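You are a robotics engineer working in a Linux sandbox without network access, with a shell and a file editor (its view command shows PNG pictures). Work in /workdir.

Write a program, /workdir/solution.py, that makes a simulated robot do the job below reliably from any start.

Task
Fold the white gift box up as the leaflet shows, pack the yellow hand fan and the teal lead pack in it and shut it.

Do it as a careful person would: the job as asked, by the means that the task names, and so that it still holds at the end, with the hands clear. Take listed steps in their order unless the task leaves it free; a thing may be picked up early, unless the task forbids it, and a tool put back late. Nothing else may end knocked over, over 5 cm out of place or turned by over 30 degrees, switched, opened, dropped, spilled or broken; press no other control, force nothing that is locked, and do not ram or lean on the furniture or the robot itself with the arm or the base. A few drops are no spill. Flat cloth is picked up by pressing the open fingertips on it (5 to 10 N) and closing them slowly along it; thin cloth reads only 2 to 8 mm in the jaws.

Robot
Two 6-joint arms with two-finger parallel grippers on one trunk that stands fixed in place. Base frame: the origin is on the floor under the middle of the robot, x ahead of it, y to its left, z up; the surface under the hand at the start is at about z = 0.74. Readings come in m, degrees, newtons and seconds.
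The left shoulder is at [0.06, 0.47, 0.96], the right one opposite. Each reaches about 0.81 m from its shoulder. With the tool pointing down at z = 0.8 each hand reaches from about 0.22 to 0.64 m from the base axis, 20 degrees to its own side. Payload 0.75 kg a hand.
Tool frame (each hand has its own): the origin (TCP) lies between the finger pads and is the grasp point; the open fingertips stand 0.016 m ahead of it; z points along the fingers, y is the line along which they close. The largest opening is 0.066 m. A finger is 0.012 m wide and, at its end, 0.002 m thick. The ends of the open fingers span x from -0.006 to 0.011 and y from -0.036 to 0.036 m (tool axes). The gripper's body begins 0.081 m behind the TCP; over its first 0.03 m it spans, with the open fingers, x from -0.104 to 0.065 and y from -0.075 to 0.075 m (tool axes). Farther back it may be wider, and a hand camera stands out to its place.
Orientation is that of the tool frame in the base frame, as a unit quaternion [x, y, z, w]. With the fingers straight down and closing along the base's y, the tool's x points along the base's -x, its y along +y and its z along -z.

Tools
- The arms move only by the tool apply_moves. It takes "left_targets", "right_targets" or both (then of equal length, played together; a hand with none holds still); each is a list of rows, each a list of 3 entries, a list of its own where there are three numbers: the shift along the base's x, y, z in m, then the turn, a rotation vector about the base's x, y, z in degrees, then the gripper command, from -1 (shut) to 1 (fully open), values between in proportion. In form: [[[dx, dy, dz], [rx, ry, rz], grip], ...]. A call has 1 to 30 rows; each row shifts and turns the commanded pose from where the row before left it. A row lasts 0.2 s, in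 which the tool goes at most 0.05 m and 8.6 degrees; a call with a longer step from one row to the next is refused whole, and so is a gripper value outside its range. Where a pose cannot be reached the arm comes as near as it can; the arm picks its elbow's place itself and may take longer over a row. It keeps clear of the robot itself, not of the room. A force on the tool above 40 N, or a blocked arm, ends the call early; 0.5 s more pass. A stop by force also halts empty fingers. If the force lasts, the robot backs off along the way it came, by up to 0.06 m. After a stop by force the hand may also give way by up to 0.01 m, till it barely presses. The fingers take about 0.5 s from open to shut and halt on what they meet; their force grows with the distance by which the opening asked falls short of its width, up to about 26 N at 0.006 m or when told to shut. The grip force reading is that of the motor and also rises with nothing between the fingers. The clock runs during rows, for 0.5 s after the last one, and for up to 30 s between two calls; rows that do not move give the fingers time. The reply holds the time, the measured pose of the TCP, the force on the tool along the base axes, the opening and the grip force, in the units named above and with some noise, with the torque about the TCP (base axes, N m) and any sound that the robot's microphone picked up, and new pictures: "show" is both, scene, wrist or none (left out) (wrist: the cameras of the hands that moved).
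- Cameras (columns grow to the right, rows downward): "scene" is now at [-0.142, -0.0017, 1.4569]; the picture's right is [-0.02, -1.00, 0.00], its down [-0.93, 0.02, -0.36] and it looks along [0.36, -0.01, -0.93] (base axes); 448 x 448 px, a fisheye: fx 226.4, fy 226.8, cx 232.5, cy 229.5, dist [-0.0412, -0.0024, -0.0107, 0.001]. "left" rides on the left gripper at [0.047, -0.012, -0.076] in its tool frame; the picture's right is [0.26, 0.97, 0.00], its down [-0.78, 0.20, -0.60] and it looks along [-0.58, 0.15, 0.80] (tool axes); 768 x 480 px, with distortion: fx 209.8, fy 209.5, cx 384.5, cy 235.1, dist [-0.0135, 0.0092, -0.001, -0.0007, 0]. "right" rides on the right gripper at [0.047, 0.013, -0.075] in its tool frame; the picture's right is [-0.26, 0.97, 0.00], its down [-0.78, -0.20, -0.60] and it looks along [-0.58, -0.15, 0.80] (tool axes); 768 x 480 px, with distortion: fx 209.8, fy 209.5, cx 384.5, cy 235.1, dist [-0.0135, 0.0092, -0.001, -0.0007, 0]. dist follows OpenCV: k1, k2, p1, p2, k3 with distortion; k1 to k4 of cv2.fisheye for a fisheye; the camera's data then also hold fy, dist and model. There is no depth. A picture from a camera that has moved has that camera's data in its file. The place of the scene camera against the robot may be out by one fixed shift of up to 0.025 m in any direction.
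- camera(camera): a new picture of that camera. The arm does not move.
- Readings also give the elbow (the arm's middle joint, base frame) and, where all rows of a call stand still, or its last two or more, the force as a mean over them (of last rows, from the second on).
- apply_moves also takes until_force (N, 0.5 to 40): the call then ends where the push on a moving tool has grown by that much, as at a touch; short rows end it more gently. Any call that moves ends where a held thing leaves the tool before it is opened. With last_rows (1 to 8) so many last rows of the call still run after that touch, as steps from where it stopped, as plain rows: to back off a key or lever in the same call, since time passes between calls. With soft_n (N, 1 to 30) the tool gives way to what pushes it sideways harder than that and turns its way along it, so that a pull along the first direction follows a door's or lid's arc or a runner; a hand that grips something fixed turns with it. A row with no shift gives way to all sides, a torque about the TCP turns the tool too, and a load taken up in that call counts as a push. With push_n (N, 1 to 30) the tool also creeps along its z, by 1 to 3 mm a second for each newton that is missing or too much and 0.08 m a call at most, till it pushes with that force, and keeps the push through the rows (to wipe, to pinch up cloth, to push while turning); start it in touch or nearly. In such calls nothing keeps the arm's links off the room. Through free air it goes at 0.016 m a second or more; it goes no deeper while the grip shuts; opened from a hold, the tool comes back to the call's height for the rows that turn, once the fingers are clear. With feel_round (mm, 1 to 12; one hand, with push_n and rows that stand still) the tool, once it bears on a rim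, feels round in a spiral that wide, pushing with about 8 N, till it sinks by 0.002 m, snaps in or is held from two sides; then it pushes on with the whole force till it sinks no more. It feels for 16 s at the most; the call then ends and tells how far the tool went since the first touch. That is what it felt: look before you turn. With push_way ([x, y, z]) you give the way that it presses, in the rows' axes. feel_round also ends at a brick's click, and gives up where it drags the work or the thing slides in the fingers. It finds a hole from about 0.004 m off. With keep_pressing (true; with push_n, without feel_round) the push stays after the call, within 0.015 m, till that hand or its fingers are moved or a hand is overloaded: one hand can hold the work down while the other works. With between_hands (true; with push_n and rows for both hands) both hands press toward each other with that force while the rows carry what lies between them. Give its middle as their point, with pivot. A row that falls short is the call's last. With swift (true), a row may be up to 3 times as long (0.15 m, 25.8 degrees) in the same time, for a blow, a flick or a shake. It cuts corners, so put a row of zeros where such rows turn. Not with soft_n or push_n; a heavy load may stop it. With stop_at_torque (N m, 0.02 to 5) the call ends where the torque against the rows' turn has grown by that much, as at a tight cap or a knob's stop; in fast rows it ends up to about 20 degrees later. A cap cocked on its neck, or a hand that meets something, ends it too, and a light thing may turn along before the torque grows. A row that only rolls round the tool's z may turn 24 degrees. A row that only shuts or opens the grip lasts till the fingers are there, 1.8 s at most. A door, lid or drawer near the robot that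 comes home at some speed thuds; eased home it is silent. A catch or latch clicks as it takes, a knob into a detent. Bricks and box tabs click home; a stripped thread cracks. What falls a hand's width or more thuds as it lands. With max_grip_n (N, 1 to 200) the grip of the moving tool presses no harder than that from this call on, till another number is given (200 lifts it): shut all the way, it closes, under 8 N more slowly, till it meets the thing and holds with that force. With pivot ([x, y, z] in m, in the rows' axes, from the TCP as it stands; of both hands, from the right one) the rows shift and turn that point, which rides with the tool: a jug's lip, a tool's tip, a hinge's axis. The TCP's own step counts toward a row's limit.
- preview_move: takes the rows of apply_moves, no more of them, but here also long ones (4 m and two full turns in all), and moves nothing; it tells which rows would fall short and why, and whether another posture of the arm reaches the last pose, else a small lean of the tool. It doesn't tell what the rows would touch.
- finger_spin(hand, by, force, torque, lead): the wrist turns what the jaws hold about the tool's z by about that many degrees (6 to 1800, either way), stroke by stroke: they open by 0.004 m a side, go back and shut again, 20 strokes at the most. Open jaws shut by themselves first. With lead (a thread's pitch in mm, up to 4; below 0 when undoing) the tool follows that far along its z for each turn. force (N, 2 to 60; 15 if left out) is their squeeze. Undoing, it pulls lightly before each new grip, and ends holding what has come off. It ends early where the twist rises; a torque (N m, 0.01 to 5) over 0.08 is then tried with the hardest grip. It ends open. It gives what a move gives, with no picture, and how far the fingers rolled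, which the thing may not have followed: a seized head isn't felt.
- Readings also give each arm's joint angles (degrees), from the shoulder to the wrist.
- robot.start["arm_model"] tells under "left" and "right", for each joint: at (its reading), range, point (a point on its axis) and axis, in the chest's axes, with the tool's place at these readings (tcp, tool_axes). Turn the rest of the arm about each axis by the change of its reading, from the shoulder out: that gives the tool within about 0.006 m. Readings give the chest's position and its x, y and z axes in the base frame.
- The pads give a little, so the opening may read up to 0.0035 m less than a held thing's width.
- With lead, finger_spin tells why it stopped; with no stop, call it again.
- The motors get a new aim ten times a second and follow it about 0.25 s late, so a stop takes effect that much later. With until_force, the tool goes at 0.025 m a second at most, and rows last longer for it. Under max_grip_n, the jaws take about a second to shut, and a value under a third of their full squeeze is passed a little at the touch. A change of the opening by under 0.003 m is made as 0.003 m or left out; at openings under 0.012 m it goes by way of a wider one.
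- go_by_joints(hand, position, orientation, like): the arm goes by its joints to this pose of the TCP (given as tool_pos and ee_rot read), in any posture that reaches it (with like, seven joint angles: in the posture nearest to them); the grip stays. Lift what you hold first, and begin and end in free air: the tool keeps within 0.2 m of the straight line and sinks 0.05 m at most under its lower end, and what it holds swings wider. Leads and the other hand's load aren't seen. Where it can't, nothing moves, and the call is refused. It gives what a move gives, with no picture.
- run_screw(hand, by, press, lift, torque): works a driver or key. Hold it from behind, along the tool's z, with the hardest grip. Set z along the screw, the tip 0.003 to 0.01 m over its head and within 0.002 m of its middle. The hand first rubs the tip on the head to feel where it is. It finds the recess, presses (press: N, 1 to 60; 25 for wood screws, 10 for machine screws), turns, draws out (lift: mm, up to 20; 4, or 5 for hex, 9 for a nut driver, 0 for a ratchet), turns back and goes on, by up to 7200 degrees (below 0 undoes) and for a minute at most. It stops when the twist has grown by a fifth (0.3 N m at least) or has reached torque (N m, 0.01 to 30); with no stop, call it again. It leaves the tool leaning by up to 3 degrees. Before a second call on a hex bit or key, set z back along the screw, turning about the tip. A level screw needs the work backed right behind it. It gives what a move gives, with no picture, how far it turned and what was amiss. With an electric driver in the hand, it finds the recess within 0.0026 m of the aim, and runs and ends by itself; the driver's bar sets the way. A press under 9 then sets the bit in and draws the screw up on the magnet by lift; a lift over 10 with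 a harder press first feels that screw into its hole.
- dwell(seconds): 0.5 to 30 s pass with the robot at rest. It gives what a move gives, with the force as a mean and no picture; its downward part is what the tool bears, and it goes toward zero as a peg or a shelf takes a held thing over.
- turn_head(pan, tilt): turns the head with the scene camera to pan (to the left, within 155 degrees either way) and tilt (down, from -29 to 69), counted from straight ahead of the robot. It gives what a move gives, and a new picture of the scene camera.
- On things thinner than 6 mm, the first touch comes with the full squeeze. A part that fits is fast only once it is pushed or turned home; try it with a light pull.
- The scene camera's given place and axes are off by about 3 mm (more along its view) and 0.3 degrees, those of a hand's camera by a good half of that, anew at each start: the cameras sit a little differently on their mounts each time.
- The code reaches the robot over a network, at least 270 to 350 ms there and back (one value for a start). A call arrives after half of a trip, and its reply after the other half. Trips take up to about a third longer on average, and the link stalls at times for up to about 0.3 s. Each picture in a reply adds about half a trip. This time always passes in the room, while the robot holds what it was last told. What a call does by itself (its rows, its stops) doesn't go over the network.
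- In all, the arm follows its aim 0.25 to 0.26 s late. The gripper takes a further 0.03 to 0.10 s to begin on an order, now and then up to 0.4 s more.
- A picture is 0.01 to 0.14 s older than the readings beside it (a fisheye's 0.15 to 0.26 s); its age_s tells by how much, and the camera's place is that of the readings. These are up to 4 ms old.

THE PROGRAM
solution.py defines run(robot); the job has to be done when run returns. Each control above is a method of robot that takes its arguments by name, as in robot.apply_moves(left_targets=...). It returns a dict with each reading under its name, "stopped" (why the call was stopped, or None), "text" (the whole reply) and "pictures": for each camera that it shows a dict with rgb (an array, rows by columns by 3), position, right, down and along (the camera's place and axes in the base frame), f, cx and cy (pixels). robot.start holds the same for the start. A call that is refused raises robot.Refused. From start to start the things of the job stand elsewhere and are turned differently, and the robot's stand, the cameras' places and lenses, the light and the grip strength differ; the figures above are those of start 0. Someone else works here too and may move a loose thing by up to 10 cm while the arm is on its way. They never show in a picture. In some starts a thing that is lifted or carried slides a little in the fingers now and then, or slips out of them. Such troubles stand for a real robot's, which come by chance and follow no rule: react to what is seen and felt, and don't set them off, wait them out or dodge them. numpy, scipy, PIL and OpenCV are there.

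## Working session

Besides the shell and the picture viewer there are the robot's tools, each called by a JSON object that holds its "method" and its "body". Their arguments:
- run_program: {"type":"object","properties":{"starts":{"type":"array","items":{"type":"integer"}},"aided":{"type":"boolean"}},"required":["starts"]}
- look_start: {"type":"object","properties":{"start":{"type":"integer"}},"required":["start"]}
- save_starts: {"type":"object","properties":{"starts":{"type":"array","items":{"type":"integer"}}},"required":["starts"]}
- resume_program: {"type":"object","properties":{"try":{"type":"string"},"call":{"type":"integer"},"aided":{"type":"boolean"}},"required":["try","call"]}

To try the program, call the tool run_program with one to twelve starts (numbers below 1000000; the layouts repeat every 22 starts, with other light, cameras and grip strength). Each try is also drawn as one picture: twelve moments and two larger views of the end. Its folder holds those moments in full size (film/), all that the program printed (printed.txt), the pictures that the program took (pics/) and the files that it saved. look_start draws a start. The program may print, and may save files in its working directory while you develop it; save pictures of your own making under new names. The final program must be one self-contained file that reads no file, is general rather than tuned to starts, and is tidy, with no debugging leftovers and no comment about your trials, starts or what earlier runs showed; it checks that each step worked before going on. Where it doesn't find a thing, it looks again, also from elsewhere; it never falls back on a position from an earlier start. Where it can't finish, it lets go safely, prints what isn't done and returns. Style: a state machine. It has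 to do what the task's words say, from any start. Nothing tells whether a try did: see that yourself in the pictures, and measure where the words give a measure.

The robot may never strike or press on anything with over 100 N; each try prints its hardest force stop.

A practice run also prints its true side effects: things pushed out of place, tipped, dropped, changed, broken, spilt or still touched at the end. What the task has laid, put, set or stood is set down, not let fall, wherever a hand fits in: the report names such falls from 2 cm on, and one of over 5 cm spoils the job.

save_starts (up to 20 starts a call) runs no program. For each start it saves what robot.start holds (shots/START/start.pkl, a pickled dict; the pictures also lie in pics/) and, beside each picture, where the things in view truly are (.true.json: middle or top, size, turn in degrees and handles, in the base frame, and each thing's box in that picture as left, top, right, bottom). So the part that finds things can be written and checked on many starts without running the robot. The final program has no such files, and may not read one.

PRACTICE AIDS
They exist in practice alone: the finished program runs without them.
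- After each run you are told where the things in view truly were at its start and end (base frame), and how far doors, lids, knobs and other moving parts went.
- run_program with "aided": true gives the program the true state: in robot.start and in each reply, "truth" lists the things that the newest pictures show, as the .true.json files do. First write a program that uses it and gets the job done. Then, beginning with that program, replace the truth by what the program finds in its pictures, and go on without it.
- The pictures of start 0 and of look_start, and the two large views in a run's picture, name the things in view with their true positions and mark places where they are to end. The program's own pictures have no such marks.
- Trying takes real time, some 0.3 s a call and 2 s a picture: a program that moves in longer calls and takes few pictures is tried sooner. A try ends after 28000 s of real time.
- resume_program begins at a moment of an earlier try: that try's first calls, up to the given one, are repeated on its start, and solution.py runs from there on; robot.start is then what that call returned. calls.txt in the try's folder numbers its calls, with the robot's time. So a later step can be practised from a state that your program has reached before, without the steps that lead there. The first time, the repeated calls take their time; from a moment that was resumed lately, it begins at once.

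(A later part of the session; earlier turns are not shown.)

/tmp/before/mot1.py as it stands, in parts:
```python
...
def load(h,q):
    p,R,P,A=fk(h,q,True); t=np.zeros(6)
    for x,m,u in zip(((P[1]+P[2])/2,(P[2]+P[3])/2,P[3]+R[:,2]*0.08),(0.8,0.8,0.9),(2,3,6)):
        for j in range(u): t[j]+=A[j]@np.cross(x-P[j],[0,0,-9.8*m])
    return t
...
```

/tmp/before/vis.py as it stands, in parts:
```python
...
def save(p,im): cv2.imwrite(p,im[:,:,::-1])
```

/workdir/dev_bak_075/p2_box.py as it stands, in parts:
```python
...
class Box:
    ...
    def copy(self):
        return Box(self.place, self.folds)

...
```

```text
truly, at the start (base frame, m): white gift box middle [0.323, 0.002, 0.741], turned -120.0 degrees; yellow hand fan middle [0.339, 0.397, 0.774], turned 154.0 degrees; white gift box inside top [0.327, 0.0, 0.742], turned -120.0 degrees; teal lead pack middle [0.363, -0.354, 0.751], turned -33.0 degrees; white gift box left front ear middle [0.317, 0.168, 0.741], turned to -0.0 degrees (shut 90.0, open 0.0); white gift box right back ear middle [0.329, -0.164, 0.741], turned to 0.0 degrees (shut 90.0, open 0.0); white gift box left outer wall middle [0.402, 0.137, 0.741], turned to -0.0 degrees (shut 90.0, open 0.0); white gift box right outer wall middle [0.244, -0.133, 0.741], turned to -0.0 degrees (shut 90.0, open 0.0); white gift box left wall top middle [0.422, 0.171, 0.741], turned to 0.0 degrees (shut 90.0, open 0.0); white gift box front wall middle [0.245, 0.048, 0.741], turned to -0.0 degrees (shut 90.0, open 0.0); white gift box right lid wing middle [0.409, -0.209, 0.741], turned to 0.0 degrees (shut 90.0, open 0.0); white gift box right wall top middle [0.224, -0.167, 0.741], turned to 0.0 degrees (shut 90.0, open 0.0); white gift box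 back wall middle [0.402, -0.044, 0.741], turned to -0.0 degrees (shut 90.0, open 0.0); white gift box left inner wall middle [0.442, 0.205, 0.741], turned to 0.0 degrees (shut 90.0, open 0.0); white gift box left back ear middle [0.471, 0.077, 0.741], turned to 0.0 degrees (shut 90.0, open 0.0); white gift box right inner wall middle [0.204, -0.201, 0.741], turned to 0.0 degrees (shut 90.0, open 0.0)
truly, at the end (base frame, m): white gift box middle [0.404, -0.02, 0.741], turned -101.0 degrees; white gift box right wall top middle [0.382, -0.134, 0.816], turned to 96.8 degrees (shut 90.0, open 0.0); white gift box left wall top middle [0.425, 0.094, 0.816], turned to 86.1 degrees (shut 90.0, open 0.0); white gift box right lid wing middle [0.385, -0.126, 0.786], turned to 95.9 degrees (shut 90.0, open 0.0); white gift box right outer wall middle [0.382, -0.137, 0.779], turned to 89.7 degrees (shut 90.0, open 0.0); white gift box right inner wall middle [0.383, -0.132, 0.779], turned to 82.6 degrees (shut 90.0, open 0.0); white gift box left outer wall middle [0.426, 0.096, 0.779], turned to 89.7 degrees (shut 90.0, open 0.0); white gift box left lid wing middle [0.425, 0.083, 0.786], turned to 100.3 degrees (shut 90.0, open 0.0); white gift box left inner wall middle [0.425, 0.091, 0.779], turned to 93.4 degrees (shut 90.0, open 0.0); white gift box left back ear middle [0.454, 0.088, 0.776], turned to 89.5 degrees (shut 90.0, open 0.0); white gift box lid middle [0.404, -0.02, 0.814], turned to 91.5 degrees (shut 90.0, open 0.0); white gift box back wall middle [0.456, -0.03, 0.779], turned to 90.8 degrees (shut 90.0, open 0.0); white gift box front wall middle [0.351, -0.01, 0.778], turned to 89.3 degrees (shut 90.0, open 0.0); gift box leaflet middle [0.765, 0.024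, 0.873], turned -90.0 degrees
truly, parts that move: white gift box left front ear turns from 90 (shut) to 0 (open) degrees: -0 at the start, -74 to 161.7 on the way, 89.5 at the end; white gift box right back ear turns from 90 (shut) to 0 (open) degrees: 0 at the start, -72.9 to 152.3 on the way, 89.5 at the end; white gift box left outer wall turns from 90 (shut) to 0 (open) degrees: -0 at the start, -0.6 to 89.9 on the way, 89.7 at the end; white gift box right outer wall turns from 90 (shut) to 0 (open) degrees: -0 at the start, -0 to 90.3 on the way, 89.7 at the end; white gift box left wall top turns from 90 (shut) to 0 (open) degrees: 0 at the start, -2.3 to 88.9 on the way, 86.1 at the end; white gift box front wall turns from 90 (shut) to 0 (open) degrees: -0 at the start, -0 to 163.1 on the way, 89.3 at the end; white gift box right lid wing turns from 90 (shut) to 0 (open) degrees: 0 at the start, 0 to 172 on the way, 95.9 at the end; white gift box right wall top turns from 90 (shut) to 0 (open) degrees: 0 at the start, -3.6 to 97.9 on the way, 96.8 at the end
Trouble in "press the lid shut": the lid has sprung open.
Done: the box is folded, packed and shut.

start 275: the program ran to its end; ended at 778 s after 364 calls; force stops 1, the hardest at 40 N; side effects: none; picture: runs/104_start275/film.png
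truly, at the start (base frame, m): white gift box middle [0.291, 0.08, 0.741], turned -77.0 degrees; yellow hand fan middle [0.433, 0.377, 0.774], turned 113.0 degrees; white gift box inside top [0.295, 0.081, 0.742], turned -77.0 degrees; teal lead pack middle [0.486, -0.211, 0.751], turned 34.0 degrees; white gift box left back ear middle [0.346, 0.236, 0.741], turned to 0.0 degrees (shut 90.0, open 0.0); white gift box left lid wing middle [0.435, 0.256, 0.741], turned to 0.0 degrees (shut 90.0, open 0.0); white gift box left outer wall middle [0.255, 0.232, 0.741], turned to -0.0 degrees (shut 90.0, open 0.0); white gift box left wall top middle [0.246, 0.27, 0.741], turned to 0.0 degrees (shut 90.0, open 0.0); white gift box right outer wall middle [0.327, -0.072, 0.741], turned to -0.0 degrees (shut 90.0, open 0.0); white gift box back wall middle [0.38, 0.101, 0.741], turned to -0.0 degrees (shut 90.0, open 0.0); white gift box right wall top middle [0.336, -0.111, 0.741], turned to 0.0 degrees (shut 90.0, open 0.0); white gift box right back ear middle [0.41, -0.036, 0.741], turned to 0.0 degrees (shut 90.0, open 0.0); white gift box left inner wall middle [0.237, 0.309, 0.741], turned to 0.0 degrees (shut 90.0, open 0.0); white gift box right inner wall middle [0.345, -0.149, 0.741], turned to 0.0 degrees (shut 90.0, open 0.0); white gift box lid middle [0.467, 0.121, 0.741], turned to -0.0 degrees (shut 90.0, open 0.0); white gift box right front ear middle [0.236, -0.077, 0.741], turned to -0.0 degrees (shut 90.0, open 0.0)
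truly, at the end (base frame, m): white gift box middle [0.391, 0.001, 0.741], turned -92.0 degrees; white gift box right wall top middle [0.387, -0.115, 0.816], turned to 89.3 degrees (shut 90.0, open 0.0); white gift box left wall top middle [0.395, 0.118, 0.816], turned to 86.9 degrees (shut 90.0, open 0.0); white gift box right lid wing middle [0.389, -0.106, 0.786], turned to 94.5 degrees (shut 90.0, open 0.0); white gift box right outer wall middle [0.387, -0.117, 0.779], turned to 89.7 degrees (shut 90.0, open 0.0); white gift box left outer wall middle [0.395, 0.12, 0.779], turned to 89.7 degrees (shut 90.0, open 0.0); white gift box left lid wing middle [0.396, 0.106, 0.786], turned to 101.4 degrees (shut 90.0, open 0.0); white gift box right inner wall middle [0.387, -0.112, 0.779], turned to 90.1 degrees (shut 90.0, open 0.0); white gift box left inner wall middle [0.395, 0.115, 0.779], turned to 92.5 degrees (shut 90.0, open 0.0); white gift box lid middle [0.391, 0.001, 0.814], turned to 91.5 degrees (shut 90.0, open 0.0); white gift box back wall middle [0.444, 0.0, 0.779], turned to 90.8 degrees (shut 90.0, open 0.0); white gift box front wall middle [0.337, 0.003, 0.778], turned to 89.4 degrees (shut 90.0, open 0.0); white gift box tuck flap middle [0.339, 0.003, 0.777], turned to 88.2 degrees (shut 90.0, open 0.0); gift box leaflet middle [0.712, 0.063, 0.873], turned -92.0 degrees; manual carton middle [0.7, -0.45, 0.795], turned -88.0 degrees
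truly, parts that move: white gift box left back ear turns from 90 (shut) to 0 (open) degrees: 0 at the start, -73.2 to 151.4 on the way, 89.5 at the end; white gift box left lid wing turns from 90 (shut) to 0 (open) degrees: 0 at the start, 0 to 172 on the way, 101.4 at the end; white gift box left outer wall turns from 90 (shut) to 0 (open) degrees: -0 at the start, -0 to 90.2 on the way, 89.7 at the end; white gift box left wall top turns from 90 (shut) to 0 (open) degrees: 0 at the start, 0 to 93 on the way, 86.9 at the end; white gift box right outer wall turns from 90 (shut) to 0 (open) degrees: -0 at the start, -0.6 to 90.4 on the way, 89.7 at the end; white gift box back wall turns from 90 (shut) to 0 (open) degrees: -0 at the start, -0 to 165 on the way, 90.8 at the end; white gift box right wall top turns from 90 (shut) to 0 (open) degrees: 0 at the start, -2.2 to 90 on the way, 89.3 at the end; white gift box right back ear turns from 90 (shut) to 0 (open) degrees: 0 at the start, -73.2 to 155.5 on the way, 89.5 at the end
Done: the box is folded, packed and shut.

start 276: the program ran to its end; ended at 808 s after 375 calls; force stops 0; side effects: none; picture: runs/104_start276/film.png
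truly, at the start (base frame, m): white gift box middle [0.318, 0.058, 0.741], turned -96.0 degrees; yellow hand fan middle [0.437, 0.383, 0.774], turned 13.0 degrees; white gift box inside top [0.322, 0.058, 0.742], turned -96.0 degrees; teal lead pack middle [0.57, -0.195, 0.751], turned 61.0 degrees; white gift box left inner wall middle [0.341, 0.292, 0.741], turned to 0.0 degrees (shut 90.0, open 0.0); white gift box left wall top middle [0.337, 0.253, 0.741], turned to 0.0 degrees (shut 90.0, open 0.0); white gift box left back ear middle [0.42, 0.188, 0.741], turned to 0.0 degrees (shut 90.0, open 0.0); white gift box left outer wall middle [0.333, 0.213, 0.741], turned to -0.0 degrees (shut 90.0, open 0.0); white gift box left lid wing middle [0.511, 0.178, 0.741], turned to 0.0 degrees (shut 90.0, open 0.0); white gift box left front ear middle [0.243, 0.206, 0.741], turned to -0.0 degrees (shut 90.0, open 0.0); white gift box back wall middle [0.408, 0.049, 0.741], turned to -0.0 degrees (shut 90.0, open 0.0); white gift box lid middle [0.498, 0.04, 0.741], turned to -0.0 degrees (shut 90.0, open 0.0); white gift box tuck flap middle [0.584, 0.032, 0.741], turned to -0.0 degrees (shut 90.0, open 0.0)
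truly, at the end (base frame, m): white gift box middle [0.373, -0.015, 0.741], turned -94.0 degrees; white gift box right wall top middle [0.365, -0.131, 0.816], turned to 96.3 degrees (shut 90.0, open 0.0); white gift box left wall top middle [0.381, 0.101, 0.816], turned to 87.4 degrees (shut 90.0, open 0.0); white gift box right lid wing middle [0.366, -0.122, 0.786], turned to 95.9 degrees (shut 90.0, open 0.0); white gift box right outer wall middle [0.365, -0.133, 0.779], turned to 89.7 degrees (shut 90.0, open 0.0); white gift box right inner wall middle [0.365, -0.128, 0.779], turned to 83.1 degrees (shut 90.0, open 0.0); white gift box left outer wall middle [0.381, 0.103, 0.779], turned to 89.7 degrees (shut 90.0, open 0.0); white gift box left lid wing middle [0.381, 0.089, 0.786], turned to 102.6 degrees (shut 90.0, open 0.0); white gift box left inner wall middle [0.381, 0.098, 0.779], turned to 92.1 degrees (shut 90.0, open 0.0); white gift box lid middle [0.373, -0.015, 0.814], turned to 91.3 degrees (shut 90.0, open 0.0); white gift box back wall middle [0.426, -0.019, 0.779], turned to 91.0 degrees (shut 90.0, open 0.0); white gift box front wall middle [0.319, -0.011, 0.778], turned to 89.3 degrees (shut 90.0, open 0.0); white gift box tuck flap middle [0.321, -0.011, 0.777], turned to 88.4 degrees (shut 90.0, open 0.0); gift box leaflet middle [0.757, 0.068, 0.873], turned -89.0 degrees
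truly, parts that move: white gift box left inner wall turns from 90 (shut) to 0 (open) degrees: 0 at the start, -0.1 to 107.5 on the way, 92.1 at the end; white gift box left wall top turns from 90 (shut) to 0 (open) degrees: 0 at the start, 0 to 93.3 on the way, 87.4 at the end; white gift box left back ear turns from 90 (shut) to 0 (open) degrees: 0 at the start, -77.6 to 153.8 on the way, 89.5 at the end; white gift box left outer wall turns from 90 (shut) to 0 (open) degrees: -0 at the start, -0 to 90.3 on the way, 89.7 at the end; white gift box left lid wing turns from 90 (shut) to 0 (open) degrees: 0 at the start, 0 to 172 on the way, 102.6 at the end; white gift box left front ear turns from 90 (shut) to 0 (open) degrees: -0 at the start, -74.2 to 162.8 on the way, 89.5 at the end; white gift box back wall turns from 90 (shut) to 0 (open) degrees: -0 at the start, -0 to 166.3 on the way, 91 at the end; white gift box lid turns from 90 (shut) to 0 (open) degrees: -0 at the start, -140 to 91.3 on the way, 91.3 at the end
Done: the box is folded, packed and shut.

start 277: the program ran to its end; ended at 815 s after 376 calls; force stops 0; side effects: none; picture: runs/104_start277/film.png
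truly, at the start (base frame, m): white gift box middle [0.332, -0.047, 0.741], turned -90.0 degrees; yellow hand fan middle [0.507, 0.245, 0.774], turned -12.0 degrees; white gift box inside top [0.336, -0.047, 0.742], turned -90.0 degrees; teal lead pack middle [0.48, -0.331, 0.751], turned 77.0 degrees; white gift box right wall top middle [0.332, -0.243, 0.741], turned to 0.0 degrees (shut 90.0, open 0.0); white gift box right outer wall middle [0.332, -0.203, 0.741], turned to -0.0 degrees (shut 90.0, open 0.0); white gift box right inner wall middle [0.332, -0.282, 0.741], turned to 0.0 degrees (shut 90.0, open 0.0); white gift box right back ear middle [0.421, -0.187, 0.741], turned to 0.0 degrees (shut 90.0, open 0.0); white gift box left outer wall middle [0.332, 0.109, 0.741], turned to -0.0 degrees (shut 90.0, open 0.0); white gift box left wall top middle [0.332, 0.149, 0.741], turned to 0.0 degrees (shut 90.0, open 0.0); white gift box left back ear middle [0.421, 0.093, 0.741], turned to 0.0 degrees (shut 90.0, open 0.0); white gift box right front ear middle [0.242, -0.187, 0.741], turned to -0.0 degrees (shut 90.0, open 0.0); white gift box left front ear middle [0.242, 0.093, 0.741], turned to -0.0 degrees (shut 90.0, open 0.0); white gift box left inner wall middle [0.332, 0.188, 0.741], turned to 0.0 degrees (shut 90.0, open 0.0); white gift box right lid wing middle [0.512, -0.185, 0.741], turned to 0.0 degrees (shut 90.0, open 0.0); white gift box back wall middle [0.423, -0.047, 0.741], turned to -0.0 degrees (shut 90.0, open 0.0)
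truly, at the end (base frame, m): white gift box right wall top middle [0.394, -0.12, 0.816], turned to 96.3 degrees (shut 90.0, open 0.0); white gift box left wall top middle [0.38, 0.112, 0.816], turned to 87.2 degrees (shut 90.0, open 0.0); white gift box right lid wing middle [0.395, -0.109, 0.786], turned to 100.0 degrees (shut 90.0, open 0.0); white gift box right outer wall middle [0.395, -0.123, 0.779], turned to 89.7 degrees (shut 90.0, open 0.0); white gift box right inner wall middle [0.394, -0.118, 0.779], turned to 83.2 degrees (shut 90.0, open 0.0); white gift box left outer wall middle [0.38, 0.114, 0.779], turned to 89.7 degrees (shut 90.0, open 0.0); white gift box left inner wall middle [0.381, 0.109, 0.779], turned to 92.2 degrees (shut 90.0, open 0.0); white gift box lid middle [0.388, -0.004, 0.814], turned to 91.5 degrees (shut 90.0, open 0.0); white gift box back wall middle [0.44, -0.001, 0.779], turned to 90.8 degrees (shut 90.0, open 0.0); white gift box front wall middle [0.334, -0.008, 0.778], turned to 89.4 degrees (shut 90.0, open 0.0); white gift box tuck flap middle [0.336, -0.008, 0.777], turned to 88.2 degrees (shut 90.0, open 0.0); gift box leaflet middle [0.762, -0.01, 0.873], turned -90.0 degrees
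truly, parts that move: white gift box right wall top turns from 90 (shut) to 0 (open) degrees: 0 at the start, -8.2 to 101.7 on the way, 96.3 at the end; white gift box right outer wall turns from 90 (shut) to 0 (open) degrees: -0 at the start, -0.1 to 90.3 on the way, 89.7 at the end; white gift box right inner wall turns from 90 (shut) to 0 (open) degrees: 0 at the start, -0.6 to 108.3 on the way, 83.2 at the end; white gift box right back ear turns from 90 (shut) to 0 (open) degrees: 0 at the start, -77.4 to 152.5 on the way, 89.5 at the end; white gift box left outer wall turns from 90 (shut) to 0 (open) degrees: -0 at the start, -0.1 to 90.3 on the way, 89.7 at the end; white gift box left wall top turns from 90 (shut) to 0 (open) degrees: 0 at the start, -3.5 to 95.4 on the way, 87.2 at the end; white gift box left back ear turns from 90 (shut) to 0 (open) degrees: 0 at the start, -77.4 to 150.9 on the way, 89.5 at the end; white gift box right front ear turns from 90 (shut) to 0 (open) degrees: -0 at the start, -77.5 to 164.5 on the way, 89.5 at the end
Done: the box is folded, packed and shut.
```

```bash
cd /workdir; ls runs/104_start274/film; python3 - <<'E'
import glob,json,numpy as np,cv2
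from PIL import Image
ims=[]
for s in range(266,278):
    best=None
    for f in sorted(glob.glob(f'/workdir/runs/104_start{s}/pics/*_left.json')):
        c=json.load(open(f)); p=np.array(c['position'])
        if int(f.split('/')[-1][:3])>250 and 0.11<p[1]<0.175 and p[2]>1.0 and p[0]<0.41: best=f
    im=np.array(Image.open(best[:-5]+'.png').convert('RGB'))[::-1,::-1]
    im=(255*(im/255)**.7).astype(np.uint8)[110:370,270:480].copy()
    cv2.putText(im,f'{s} #{best.split("/")[-1][:3]}',(3,14),0,.5,(255,0,0)); ims.append(im)
Image.fromarray(np.vstack([np.hstack(ims[:6]),np.hstack(ims[6:])])).save('v.png')
E
```

```text
00_0s.png
01_33s.png
02_68s.png
03_106s.png
04_153s.png
05_219s.png
06_353s.png
07_492s.png
08_651s.png
09_730s.png
10_842s.png
11_925s.png
```

View /workdir/v.png

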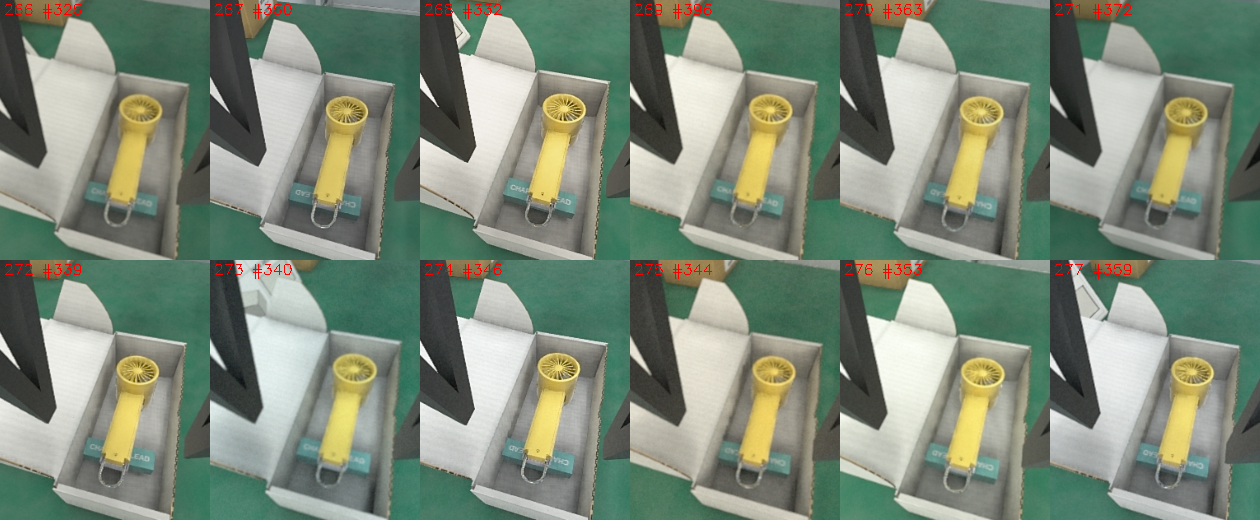

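View /workdir/runs/104_start274/film.png

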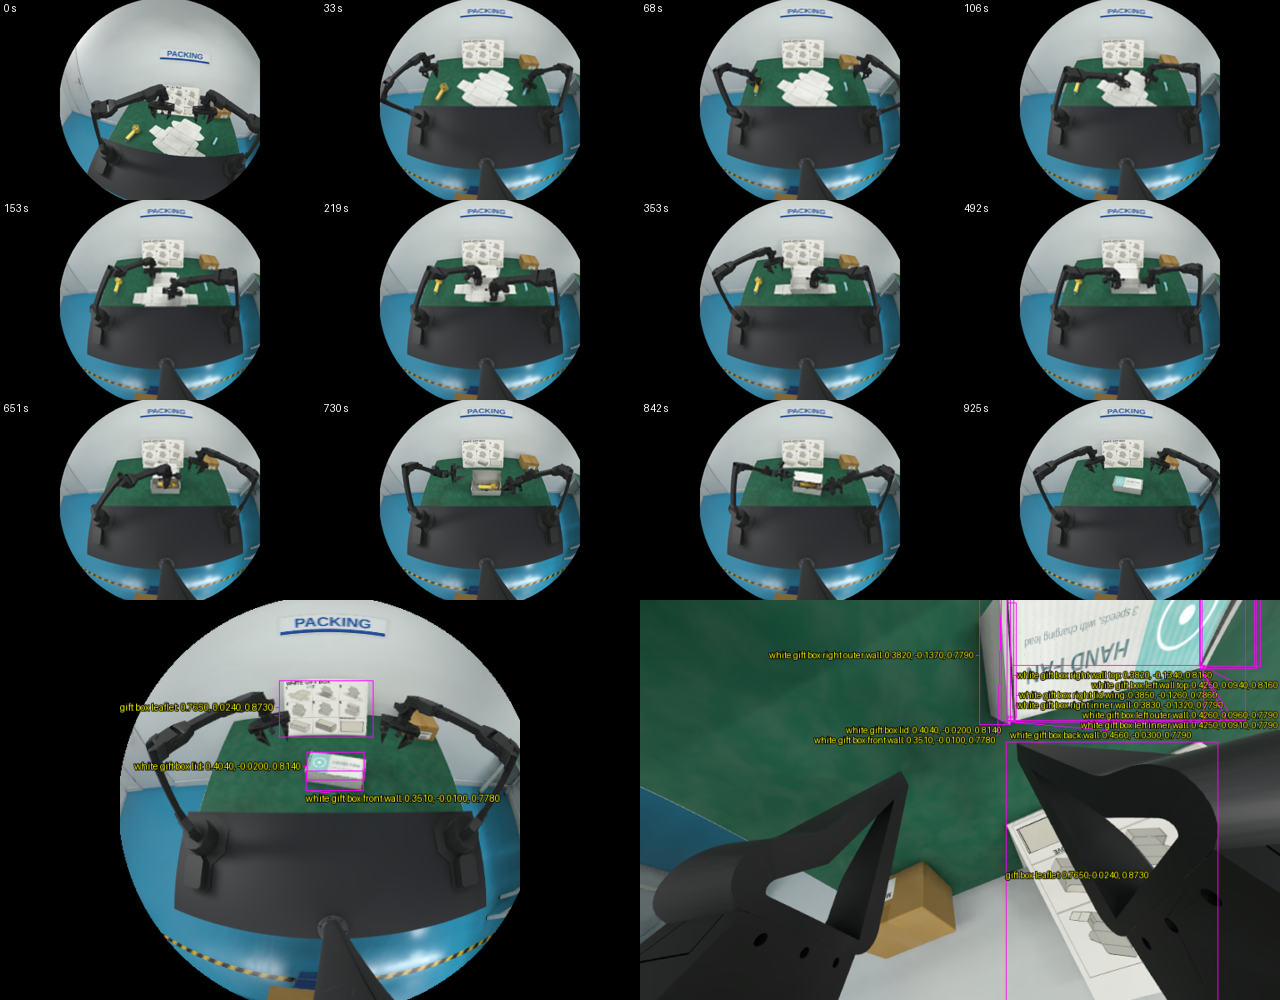

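{"method": "run_program", "body": {"starts": [278,279,280,281,282,283,284,285,286,287,288,289]}}

```text
start 278: the program ran to its end; ended at 772 s after 334 calls; force stops 0; side effects: none; picture: runs/105_start278/film.png
truly, at the start (base frame, m): white gift box middle [0.254, 0.021, 0.741], turned -85.0 degrees; yellow hand fan middle [0.25, 0.371, 0.774], turned 147.0 degrees; white gift box inside top [0.258, 0.022, 0.742], turned -85.0 degrees; teal lead pack middle [0.374, -0.389, 0.751], turned -11.0 degrees; white gift box right back ear middle [0.355, -0.11, 0.741], turned to 0.0 degrees (shut 90.0, open 0.0); white gift box right inner wall middle [0.275, -0.213, 0.741], turned to 0.0 degrees (shut 90.0, open 0.0); white gift box right wall top middle [0.271, -0.174, 0.741], turned to 0.0 degrees (shut 90.0, open 0.0); white gift box right outer wall middle [0.268, -0.134, 0.741], turned to -0.0 degrees (shut 90.0, open 0.0); white gift box right lid wing middle [0.446, -0.1, 0.741], turned to 0.0 degrees (shut 90.0, open 0.0); white gift box right front ear middle [0.177, -0.125, 0.741], turned to -0.0 degrees (shut 90.0, open 0.0); white gift box back wall middle [0.345, 0.029, 0.741], turned to -0.0 degrees (shut 90.0, open 0.0); white gift box left outer wall middle [0.24, 0.177, 0.741], turned to -0.0 degrees (shut 90.0, open 0.0); white gift box lid middle [0.434, 0.037, 0.741], turned to -0.0 degrees (shut 90.0, open 0.0); white gift box left back ear middle [0.331, 0.168, 0.741], turned to 0.0 degrees (shut 90.0, open 0.0); white gift box left wall top middle [0.237, 0.217, 0.741], turned to 0.0 degrees (shut 90.0, open 0.0); white gift box left front ear middle [0.153, 0.153, 0.741], turned to -0.0 degrees (shut 90.0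, open 0.0)
truly, at the end (base frame, m): white gift box middle [0.381, -0.001, 0.741], turned -91.0 degrees; white gift box left wall top middle [0.383, 0.115, 0.816], turned to 87.4 degrees (shut 90.0, open 0.0); white gift box right wall top middle [0.378, -0.117, 0.816], turned to 96.6 degrees (shut 90.0, open 0.0); white gift box right lid wing middle [0.38, -0.109, 0.786], turned to 95.3 degrees (shut 90.0, open 0.0); white gift box left outer wall middle [0.383, 0.117, 0.779], turned to 89.7 degrees (shut 90.0, open 0.0); white gift box left lid wing middle [0.384, 0.103, 0.786], turned to 101.7 degrees (shut 90.0, open 0.0); white gift box right outer wall middle [0.378, -0.12, 0.779], turned to 89.7 degrees (shut 90.0, open 0.0); white gift box left inner wall middle [0.383, 0.112, 0.779], turned to 92.1 degrees (shut 90.0, open 0.0); white gift box right inner wall middle [0.378, -0.115, 0.779], turned to 82.8 degrees (shut 90.0, open 0.0); white gift box lid middle [0.381, -0.001, 0.814], turned to 91.5 degrees (shut 90.0, open 0.0); white gift box back wall middle [0.434, -0.002, 0.779], turned to 90.8 degrees (shut 90.0, open 0.0); white gift box front wall middle [0.327, 0.0, 0.778], turned to 89.4 degrees (shut 90.0, open 0.0); white gift box tuck flap middle [0.329, 0.0, 0.777], turned to 88.2 degrees (shut 90.0, open 0.0); gift box leaflet middle [0.712, -0.028, 0.873], turned -93.0 degrees
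truly, parts that move: white gift box right back ear turns from 90 (shut) to 0 (open) degrees: 0 at the start, -74.1 to 153.8 on the way, 89.5 at the end; white gift box right inner wall turns from 90 (shut) to 0 (open) degrees: 0 at the start, -0.3 to 105.9 on the way, 82.8 at the end; white gift box right wall top turns from 90 (shut) to 0 (open) degrees: 0 at the start, -1.9 to 96.7 on the way, 96.6 at the end; white gift box right outer wall turns from 90 (shut) to 0 (open) degrees: -0 at the start, -0.1 to 90.3 on the way, 89.7 at the end; white gift box right lid wing turns from 90 (shut) to 0 (open) degrees: 0 at the start, 0 to 172 on the way, 95.3 at the end; white gift box right front ear turns from 90 (shut) to 0 (open) degrees: -0 at the start, -75.5 to 163.7 on the way, 89.5 at the end; white gift box back wall turns from 90 (shut) to 0 (open) degrees: -0 at the start, -0 to 165.4 on the way, 90.8 at the end; white gift box left outer wall turns from 90 (shut) to 0 (open) degrees: -0 at the start, -0 to 90.3 on the way, 89.7 at the end
Done: the box is folded, packed and shut.

start 279: the program ran to its end; ended at 805 s after 344 calls; force stops 0; side effects: none; picture: runs/105_start279/film.png
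truly, at the start (base frame, m): white gift box middle [0.297, -0.046, 0.741], turned -88.0 degrees; yellow hand fan middle [0.504, 0.304, 0.774], turned -79.0 degrees; white gift box inside top [0.301, -0.046, 0.742], turned -88.0 degrees; teal lead pack middle [0.413, -0.484, 0.751], turned 146.0 degrees; white gift box left back ear middle [0.382, 0.097, 0.741], turned to 0.0 degrees (shut 90.0, open 0.0); white gift box left outer wall middle [0.292, 0.11, 0.741], turned to -0.0 degrees (shut 90.0, open 0.0); white gift box left wall top middle [0.291, 0.15, 0.741], turned to 0.0 degrees (shut 90.0, open 0.0); white gift box back wall middle [0.388, -0.043, 0.741], turned to -0.0 degrees (shut 90.0, open 0.0); white gift box left inner wall middle [0.289, 0.189, 0.741], turned to 0.0 degrees (shut 90.0, open 0.0); white gift box left lid wing middle [0.473, 0.098, 0.741], turned to 0.0 degrees (shut 90.0, open 0.0); white gift box left front ear middle [0.203, 0.091, 0.741], turned to -0.0 degrees (shut 90.0, open 0.0); white gift box lid middle [0.478, -0.04, 0.741], turned to -0.0 degrees (shut 90.0, open 0.0); white gift box front wall middle [0.207, -0.049, 0.741], turned to -0.0 degrees (shut 90.0, open 0.0); white gift box right wall top middle [0.304, -0.242, 0.741], turned to 0.0 degrees (shut 90.0, open 0.0); white gift box right outer wall middle [0.302, -0.202, 0.741], turned to -0.0 degrees (shut 90.0, open 0.0); white gift box right back ear middle [0.391, -0.183, 0.741], turned to 0.0 degrees (shut 90.0, open 0.0)
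truly, at the end (base frame, m): white gift box left wall top middle [0.367, 0.112, 0.816], turned to 86.5 degrees (shut 90.0, open 0.0); white gift box right wall top middle [0.37, -0.121, 0.816], turned to 96.7 degrees (shut 90.0, open 0.0); white gift box right lid wing middle [0.371, -0.111, 0.786], turned to 97.7 degrees (shut 90.0, open 0.0); white gift box left lid wing middle [0.369, 0.101, 0.786], turned to 100.2 degrees (shut 90.0, open 0.0); white gift box left outer wall middle [0.367, 0.114, 0.779], turned to 89.7 degrees (shut 90.0, open 0.0); white gift box right outer wall middle [0.37, -0.123, 0.779], turned to 89.7 degrees (shut 90.0, open 0.0); white gift box left inner wall middle [0.367, 0.109, 0.779], turned to 93.0 degrees (shut 90.0, open 0.0); white gift box right inner wall middle [0.37, -0.118, 0.779], turned to 83.0 degrees (shut 90.0, open 0.0); white gift box lid middle [0.369, -0.004, 0.814], turned to 91.5 degrees (shut 90.0, open 0.0); white gift box back wall middle [0.421, -0.004, 0.779], turned to 90.8 degrees (shut 90.0, open 0.0); white gift box front wall middle [0.315, -0.005, 0.778], turned to 89.4 degrees (shut 90.0, open 0.0); white gift box tuck flap middle [0.317, -0.005, 0.777], turned to 88.2 degrees (shut 90.0, open 0.0); gift box leaflet middle [0.767, -0.139, 0.873], turned -91.0 degrees
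truly, parts that move: white gift box left back ear turns from 90 (shut) to 0 (open) degrees: 0 at the start, -72.4 to 153.9 on the way, 89.5 at the end; white gift box left outer wall turns from 90 (shut) to 0 (open) degrees: -0 at the start, -0.2 to 90.3 on the way, 89.7 at the end; white gift box left wall top turns from 90 (shut) to 0 (open) degrees: 0 at the start, -1.6 to 90.1 on the way, 86.5 at the end; white gift box back wall turns from 90 (shut) to 0 (open) degrees: -0 at the start, -0 to 164.6 on the way, 90.8 at the end; white gift box left inner wall turns from 90 (shut) to 0 (open) degrees: 0 at the start, -0.1 to 107.7 on the way, 93 at the end; white gift box left lid wing turns from 90 (shut) to 0 (open) degrees: 0 at the start, 0 to 172 on the way, 100.2 at the end; white gift box left front ear turns from 90 (shut) to 0 (open) degrees: -0 at the start, -75.2 to 163.4 on the way, 89.5 at the end; white gift box lid turns from 90 (shut) to 0 (open) degrees: -0 at the start, -140 to 91.5 on the way, 91.5 at the end
Done: the box is folded, packed and shut.

start 280: the program ran to its end; ended at 800 s after 351 calls; force stops 0; side effects: none; picture: runs/105_start280/film.png
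truly, at the start (base frame, m): white gift box middle [0.283, -0.063, 0.741], turned -94.0 degrees; yellow hand fan middle [0.38, 0.341, 0.774], turned -58.0 degrees; white gift box inside top [0.287, -0.063, 0.742], turned -94.0 degrees; teal lead pack middle [0.405, -0.329, 0.751], turned -14.0 degrees; white gift box right back ear middle [0.362, -0.208, 0.741], turned to 0.0 degrees (shut 90.0, open 0.0); white gift box back wall middle [0.374, -0.069, 0.741], turned to -0.0 degrees (shut 90.0, open 0.0); white gift box right outer wall middle [0.272, -0.219, 0.741], turned to -0.0 degrees (shut 90.0, open 0.0); white gift box right wall top middle [0.269, -0.258, 0.741], turned to 0.0 degrees (shut 90.0, open 0.0); white gift box right lid wing middle [0.454, -0.213, 0.741], turned to 0.0 degrees (shut 90.0, open 0.0); white gift box right front ear middle [0.184, -0.196, 0.741], turned to -0.0 degrees (shut 90.0, open 0.0); white gift box lid middle [0.463, -0.075, 0.741], turned to -0.0 degrees (shut 90.0, open 0.0); white gift box front wall middle [0.192, -0.057, 0.741], turned to -0.0 degrees (shut 90.0, open 0.0); white gift box left outer wall middle [0.294, 0.093, 0.741], turned to -0.0 degrees (shut 90.0, open 0.0); white gift box right inner wall middle [0.267, -0.297, 0.741], turned to 0.0 degrees (shut 90.0, open 0.0); white gift box left wall top middle [0.296, 0.132, 0.741], turned to 0.0 degrees (shut 90.0, open 0.0); white gift box left front ear middle [0.203, 0.083, 0.741], turned to -0.0 degrees (shut 90.0, open 0.0)
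truly, at the end (base frame, m): white gift box middle [0.391, -0.005, 0.741], turned -92.0 degrees; white gift box left wall top middle [0.394, 0.111, 0.816], turned to 87.1 degrees (shut 90.0, open 0.0); white gift box right wall top middle [0.388, -0.121, 0.816], turned to 96.4 degrees (shut 90.0, open 0.0); white gift box left outer wall middle [0.394, 0.114, 0.779], turned to 89.7 degrees (shut 90.0, open 0.0); white gift box left lid wing middle [0.395, 0.099, 0.786], turned to 101.5 degrees (shut 90.0, open 0.0); white gift box right lid wing middle [0.389, -0.112, 0.786], turned to 96.0 degrees (shut 90.0, open 0.0); white gift box left inner wall middle [0.394, 0.108, 0.779], turned to 92.3 degrees (shut 90.0, open 0.0); white gift box right outer wall middle [0.388, -0.123, 0.779], turned to 89.7 degrees (shut 90.0, open 0.0); white gift box right inner wall middle [0.388, -0.118, 0.779], turned to 83.1 degrees (shut 90.0, open 0.0); white gift box lid middle [0.391, -0.005, 0.814], turned to 91.5 degrees (shut 90.0, open 0.0); white gift box back wall middle [0.444, -0.006, 0.779], turned to 90.8 degrees (shut 90.0, open 0.0); white gift box front wall middle [0.337, -0.003, 0.778], turned to 89.4 degrees (shut 90.0, open 0.0); gift box leaflet middle [0.724, -0.033, 0.873], turned -90.0 degrees; manual carton middle [0.7, -0.5, 0.795], turned -88.0 degrees
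truly, parts that move: white gift box right back ear turns from 90 (shut) to 0 (open) degrees: 0 at the start, -77.3 to 151.4 on the way, 89.5 at the end; white gift box back wall turns from 90 (shut) to 0 (open) degrees: -0 at the start, -0 to 166 on the way, 90.8 at the end; white gift box right outer wall turns from 90 (shut) to 0 (open) degrees: -0 at the start, -0 to 90.3 on the way, 89.7 at the end; white gift box right wall top turns from 90 (shut) to 0 (open) degrees: 0 at the start, -2.1 to 96.9 on the way, 96.4 at the end; white gift box right lid wing turns from 90 (shut) to 0 (open) degrees: 0 at the start, 0 to 172 on the way, 96 at the end; white gift box right front ear turns from 90 (shut) to 0 (open) degrees: -0 at the start, -75.7 to 165.6 on the way, 89.5 at the end; white gift box lid turns from 90 (shut) to 0 (open) degrees: -0 at the start, -140 to 91.5 on the way, 91.5 at the end; white gift box front wall turns from 90 (shut) to 0 (open) degrees: -0 at the start, -0 to 163.8 on the way, 89.4 at the end
Done: the box is folded, packed and shut.

start 281: the program ran to its end; ended at 859 s after 397 calls; force stops 1, the hardest at 40 N; side effects: none; picture: runs/105_start281/film.png
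truly, at the start (base frame, m): white gift box middle [0.281, 0.018, 0.741], turned -100.0 degrees; yellow hand fan middle [0.514, 0.338, 0.774], turned -45.0 degrees; white gift box inside top [0.285, 0.018, 0.742], turned -100.0 degrees; teal lead pack middle [0.49, -0.234, 0.751], turned 69.0 degrees; white gift box left inner wall middle [0.321, 0.25, 0.741], turned to 0.0 degrees (shut 90.0, open 0.0); white gift box left wall top middle [0.314, 0.211, 0.741], turned to 0.0 degrees (shut 90.0, open 0.0); white gift box left back ear middle [0.393, 0.141, 0.741], turned to 0.0 degrees (shut 90.0, open 0.0); white gift box left outer wall middle [0.307, 0.172, 0.741], turned to -0.0 degrees (shut 90.0, open 0.0); white gift box left lid wing middle [0.483, 0.124, 0.741], turned to 0.0 degrees (shut 90.0, open 0.0); white gift box right back ear middle [0.345, -0.135, 0.741], turned to 0.0 degrees (shut 90.0, open 0.0); white gift box back wall middle [0.371, 0.003, 0.741], turned to -0.0 degrees (shut 90.0, open 0.0); white gift box right outer wall middle [0.254, -0.135, 0.741], turned to -0.0 degrees (shut 90.0, open 0.0); white gift box right lid wing middle [0.436, -0.149, 0.741], turned to 0.0 degrees (shut 90.0, open 0.0); white gift box right wall top middle [0.248, -0.175, 0.741], turned to 0.0 degrees (shut 90.0, open 0.0); white gift box lid middle [0.459, -0.012, 0.741], turned to -0.0 degrees (shut 90.0, open 0.0); white gift box left front ear middle [0.217, 0.171, 0.741], turned to -0.0 degrees (shut 90.0, open 0.0)
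truly, at the end (base frame, m): white gift box right wall top middle [0.377, -0.128, 0.816], turned to 96.7 degrees (shut 90.0, open 0.0); white gift box left wall top middle [0.359, 0.103, 0.816], turned to 88.8 degrees (shut 90.0, open 0.0); white gift box right lid wing middle [0.377, -0.118, 0.786], turned to 98.7 degrees (shut 90.0, open 0.0); white gift box right outer wall middle [0.377, -0.131, 0.779], turned to 89.7 degrees (shut 90.0, open 0.0); white gift box right inner wall middle [0.377, -0.126, 0.779], turned to 82.8 degrees (shut 90.0, open 0.0); white gift box left outer wall middle [0.359, 0.106, 0.779], turned to 89.7 degrees (shut 90.0, open 0.0); white gift box left inner wall middle [0.359, 0.101, 0.779], turned to 90.7 degrees (shut 90.0, open 0.0); white gift box lid middle [0.368, -0.012, 0.814], turned to 91.5 degrees (shut 90.0, open 0.0); white gift box back wall middle [0.421, -0.008, 0.779], turned to 90.8 degrees (shut 90.0, open 0.0); white gift box front wall middle [0.314, -0.017, 0.778], turned to 89.4 degrees (shut 90.0, open 0.0); gift box leaflet middle [0.715, 0.006, 0.873], turned -92.0 degrees; manual carton middle [0.7, -0.5, 0.795], turned -88.0 degrees
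truly, parts that move: white gift box left inner wall turns from 90 (shut) to 0 (open) degrees: 0 at the start, -0.5 to 107.1 on the way, 90.7 at the end; white gift box left wall top turns from 90 (shut) to 0 (open) degrees: 0 at the start, -3.9 to 98.3 on the way, 88.8 at the end; white gift box left back ear turns from 90 (shut) to 0 (open) degrees: 0 at the start, -70.7 to 151.2 on the way, 89.5 at the end; white gift box left outer wall turns from 90 (shut) to 0 (open) degrees: -0 at the start, -0.7 to 90.3 on the way, 89.7 at the end; white gift box left lid wing turns from 90 (shut) to 0 (open) degrees: 0 at the start, 0 to 172 on the way, 97.4 at the end; white gift box right back ear turns from 90 (shut) to 0 (open) degrees: 0 at the start, -70.7 to 152.9 on the way, 89.5 at the end; white gift box back wall turns from 90 (shut) to 0 (open) degrees: -0 at the start, -0 to 164.4 on the way, 90.8 at the end; white gift box right outer wall turns from 90 (shut) to 0 (open) degrees: -0 at the start, -0 to 90.3 on the way, 89.7 at the end
Done: the box is folded, packed and shut.

start 282: the program ran to its end; ended at 800 s after 362 calls; force stops 0; side effects: none; picture: runs/105_start282/film.png
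truly, at the start (base frame, m): white gift box middle [0.287, -0.013, 0.741], turned -96.0 degrees; yellow hand fan middle [0.45, 0.432, 0.774], turned -149.0 degrees; white gift box inside top [0.291, -0.013, 0.742], turned -96.0 degrees; teal lead pack middle [0.424, -0.341, 0.751], turned 107.0 degrees; white gift box right back ear middle [0.36, -0.162, 0.741], turned to 0.0 degrees (shut 90.0, open 0.0); white gift box right outer wall middle [0.27, -0.168, 0.741], turned to -0.0 degrees (shut 90.0, open 0.0); white gift box back wall middle [0.378, -0.023, 0.741], turned to -0.0 degrees (shut 90.0, open 0.0); white gift box right wall top middle [0.265, -0.207, 0.741], turned to 0.0 degrees (shut 90.0, open 0.0); white gift box right lid wing middle [0.452, -0.171, 0.741], turned to 0.0 degrees (shut 90.0, open 0.0); white gift box right inner wall middle [0.261, -0.246, 0.741], turned to 0.0 degrees (shut 90.0, open 0.0); white gift box right front ear middle [0.183, -0.142, 0.741], turned to -0.0 degrees (shut 90.0, open 0.0); white gift box lid middle [0.467, -0.033, 0.741], turned to -0.0 degrees (shut 90.0, open 0.0); white gift box left outer wall middle [0.305, 0.142, 0.741], turned to -0.0 degrees (shut 90.0, open 0.0); white gift box left wall top middle [0.31, 0.182, 0.741], turned to 0.0 degrees (shut 90.0, open 0.0); white gift box left back ear middle [0.392, 0.116, 0.741], turned to 0.0 degrees (shut 90.0, open 0.0); white gift box left inner wall middle [0.314, 0.221, 0.741], turned to 0.0 degrees (shut 90.0, open 0.0)
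truly, at the end (base frame, m): white gift box middle [0.384, -0.004, 0.741], turned -92.0 degrees; white gift box right wall top middle [0.379, -0.12, 0.816], turned to 96.4 degrees (shut 90.0, open 0.0); white gift box left wall top middle [0.388, 0.112, 0.816], turned to 87.0 degrees (shut 90.0, open 0.0); white gift box right lid wing middle [0.381, -0.11, 0.786], turned to 98.1 degrees (shut 90.0, open 0.0); white gift box right outer wall middle [0.379, -0.123, 0.779], turned to 89.7 degrees (shut 90.0, open 0.0); white gift box right inner wall middle [0.379, -0.118, 0.779], turned to 83.1 degrees (shut 90.0, open 0.0); white gift box left outer wall middle [0.388, 0.114, 0.779], turned to 89.7 degrees (shut 90.0, open 0.0); white gift box left lid wing middle [0.389, 0.1, 0.786], turned to 100.9 degrees (shut 90.0, open 0.0); white gift box left inner wall middle [0.388, 0.109, 0.779], turned to 92.5 degrees (shut 90.0, open 0.0); white gift box lid middle [0.384, -0.004, 0.814], turned to 91.4 degrees (shut 90.0, open 0.0); white gift box back wall middle [0.437, -0.006, 0.779], turned to 90.9 degrees (shut 90.0, open 0.0); white gift box front wall middle [0.33, -0.002, 0.778], turned to 89.4 degrees (shut 90.0, open 0.0); white gift box tuck flap middle [0.332, -0.002, 0.777], turned to 88.3 degrees (shut 90.0, open 0.0); gift box leaflet middle [0.724, 0.039, 0.873], turned -90.0 degrees; manual carton middle [0.7, -0.45, 0.795], turned -88.0 degrees
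truly, parts that move: white gift box right back ear turns from 90 (shut) to 0 (open) degrees: 0 at the start, -75.3 to 155.2 on the way, 89.5 at the end; white gift box right outer wall turns from 90 (shut) to 0 (open) degrees: -0 at the start, -0 to 89.7 on the way, 89.7 at the end; white gift box back wall turns from 90 (shut) to 0 (open) degrees: -0 at the start, -0 to 165.6 on the way, 90.9 at the end; white gift box right wall top turns from 90 (shut) to 0 (open) degrees: 0 at the start, -3.6 to 98.7 on the way, 96.4 at the end; white gift box right lid wing turns from 90 (shut) to 0 (open) degrees: 0 at the start, 0 to 172 on the way, 98.1 at the end; white gift box right inner wall turns from 90 (shut) to 0 (open) degrees: 0 at the start, 0 to 101.5 on the way, 83.1 at the end; white gift box right front ear turns from 90 (shut) to 0 (open) degrees: -0 at the start, -75.7 to 163 on the way, 89.5 at the end; white gift box lid turns from 90 (shut) to 0 (open) degrees: -0 at the start, -140 to 91.4 on the way, 91.4 at the end
Done: the box is folded, packed and shut.

start 283: the program ran to its end; ended at 798 s after 358 calls; force stops 0; side effects: none; picture: runs/105_start283/film.png
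truly, at the start (base frame, m): white gift box middle [0.329, -0.056, 0.741], turned -66.0 degrees; yellow hand fan middle [0.431, 0.339, 0.774], turned 126.0 degrees; white gift box inside top [0.333, -0.054, 0.742], turned -66.0 degrees; teal lead pack middle [0.32, -0.406, 0.751], turned 152.0 degrees; white gift box right outer wall middle [0.394, -0.198, 0.741], turned to -0.0 degrees (shut 90.0, open 0.0); white gift box right wall top middle [0.41, -0.234, 0.741], turned to 0.0 degrees (shut 90.0, open 0.0); white gift box right front ear middle [0.306, -0.22, 0.741], turned to -0.0 degrees (shut 90.0, open 0.0); white gift box right inner wall middle [0.427, -0.27, 0.741], turned to 0.0 degrees (shut 90.0, open 0.0); white gift box right back ear middle [0.468, -0.146, 0.741], turned to 0.0 degrees (shut 90.0, open 0.0); white gift box left outer wall middle [0.265, 0.086, 0.741], turned to -0.0 degrees (shut 90.0, open 0.0); white gift box left wall top middle [0.248, 0.122, 0.741], turned to 0.0 degrees (shut 90.0, open 0.0); white gift box left back ear middle [0.353, 0.108, 0.741], turned to 0.0 degrees (shut 90.0, open 0.0); white gift box left front ear middle [0.19, 0.034, 0.741], turned to -0.0 degrees (shut 90.0, open 0.0); white gift box front wall middle [0.247, -0.094, 0.741], turned to -0.0 degrees (shut 90.0, open 0.0); white gift box left inner wall middle [0.232, 0.158, 0.741], turned to 0.0 degrees (shut 90.0, open 0.0); white gift box back wall middle [0.412, -0.018, 0.741], turned to -0.0 degrees (shut 90.0, open 0.0)
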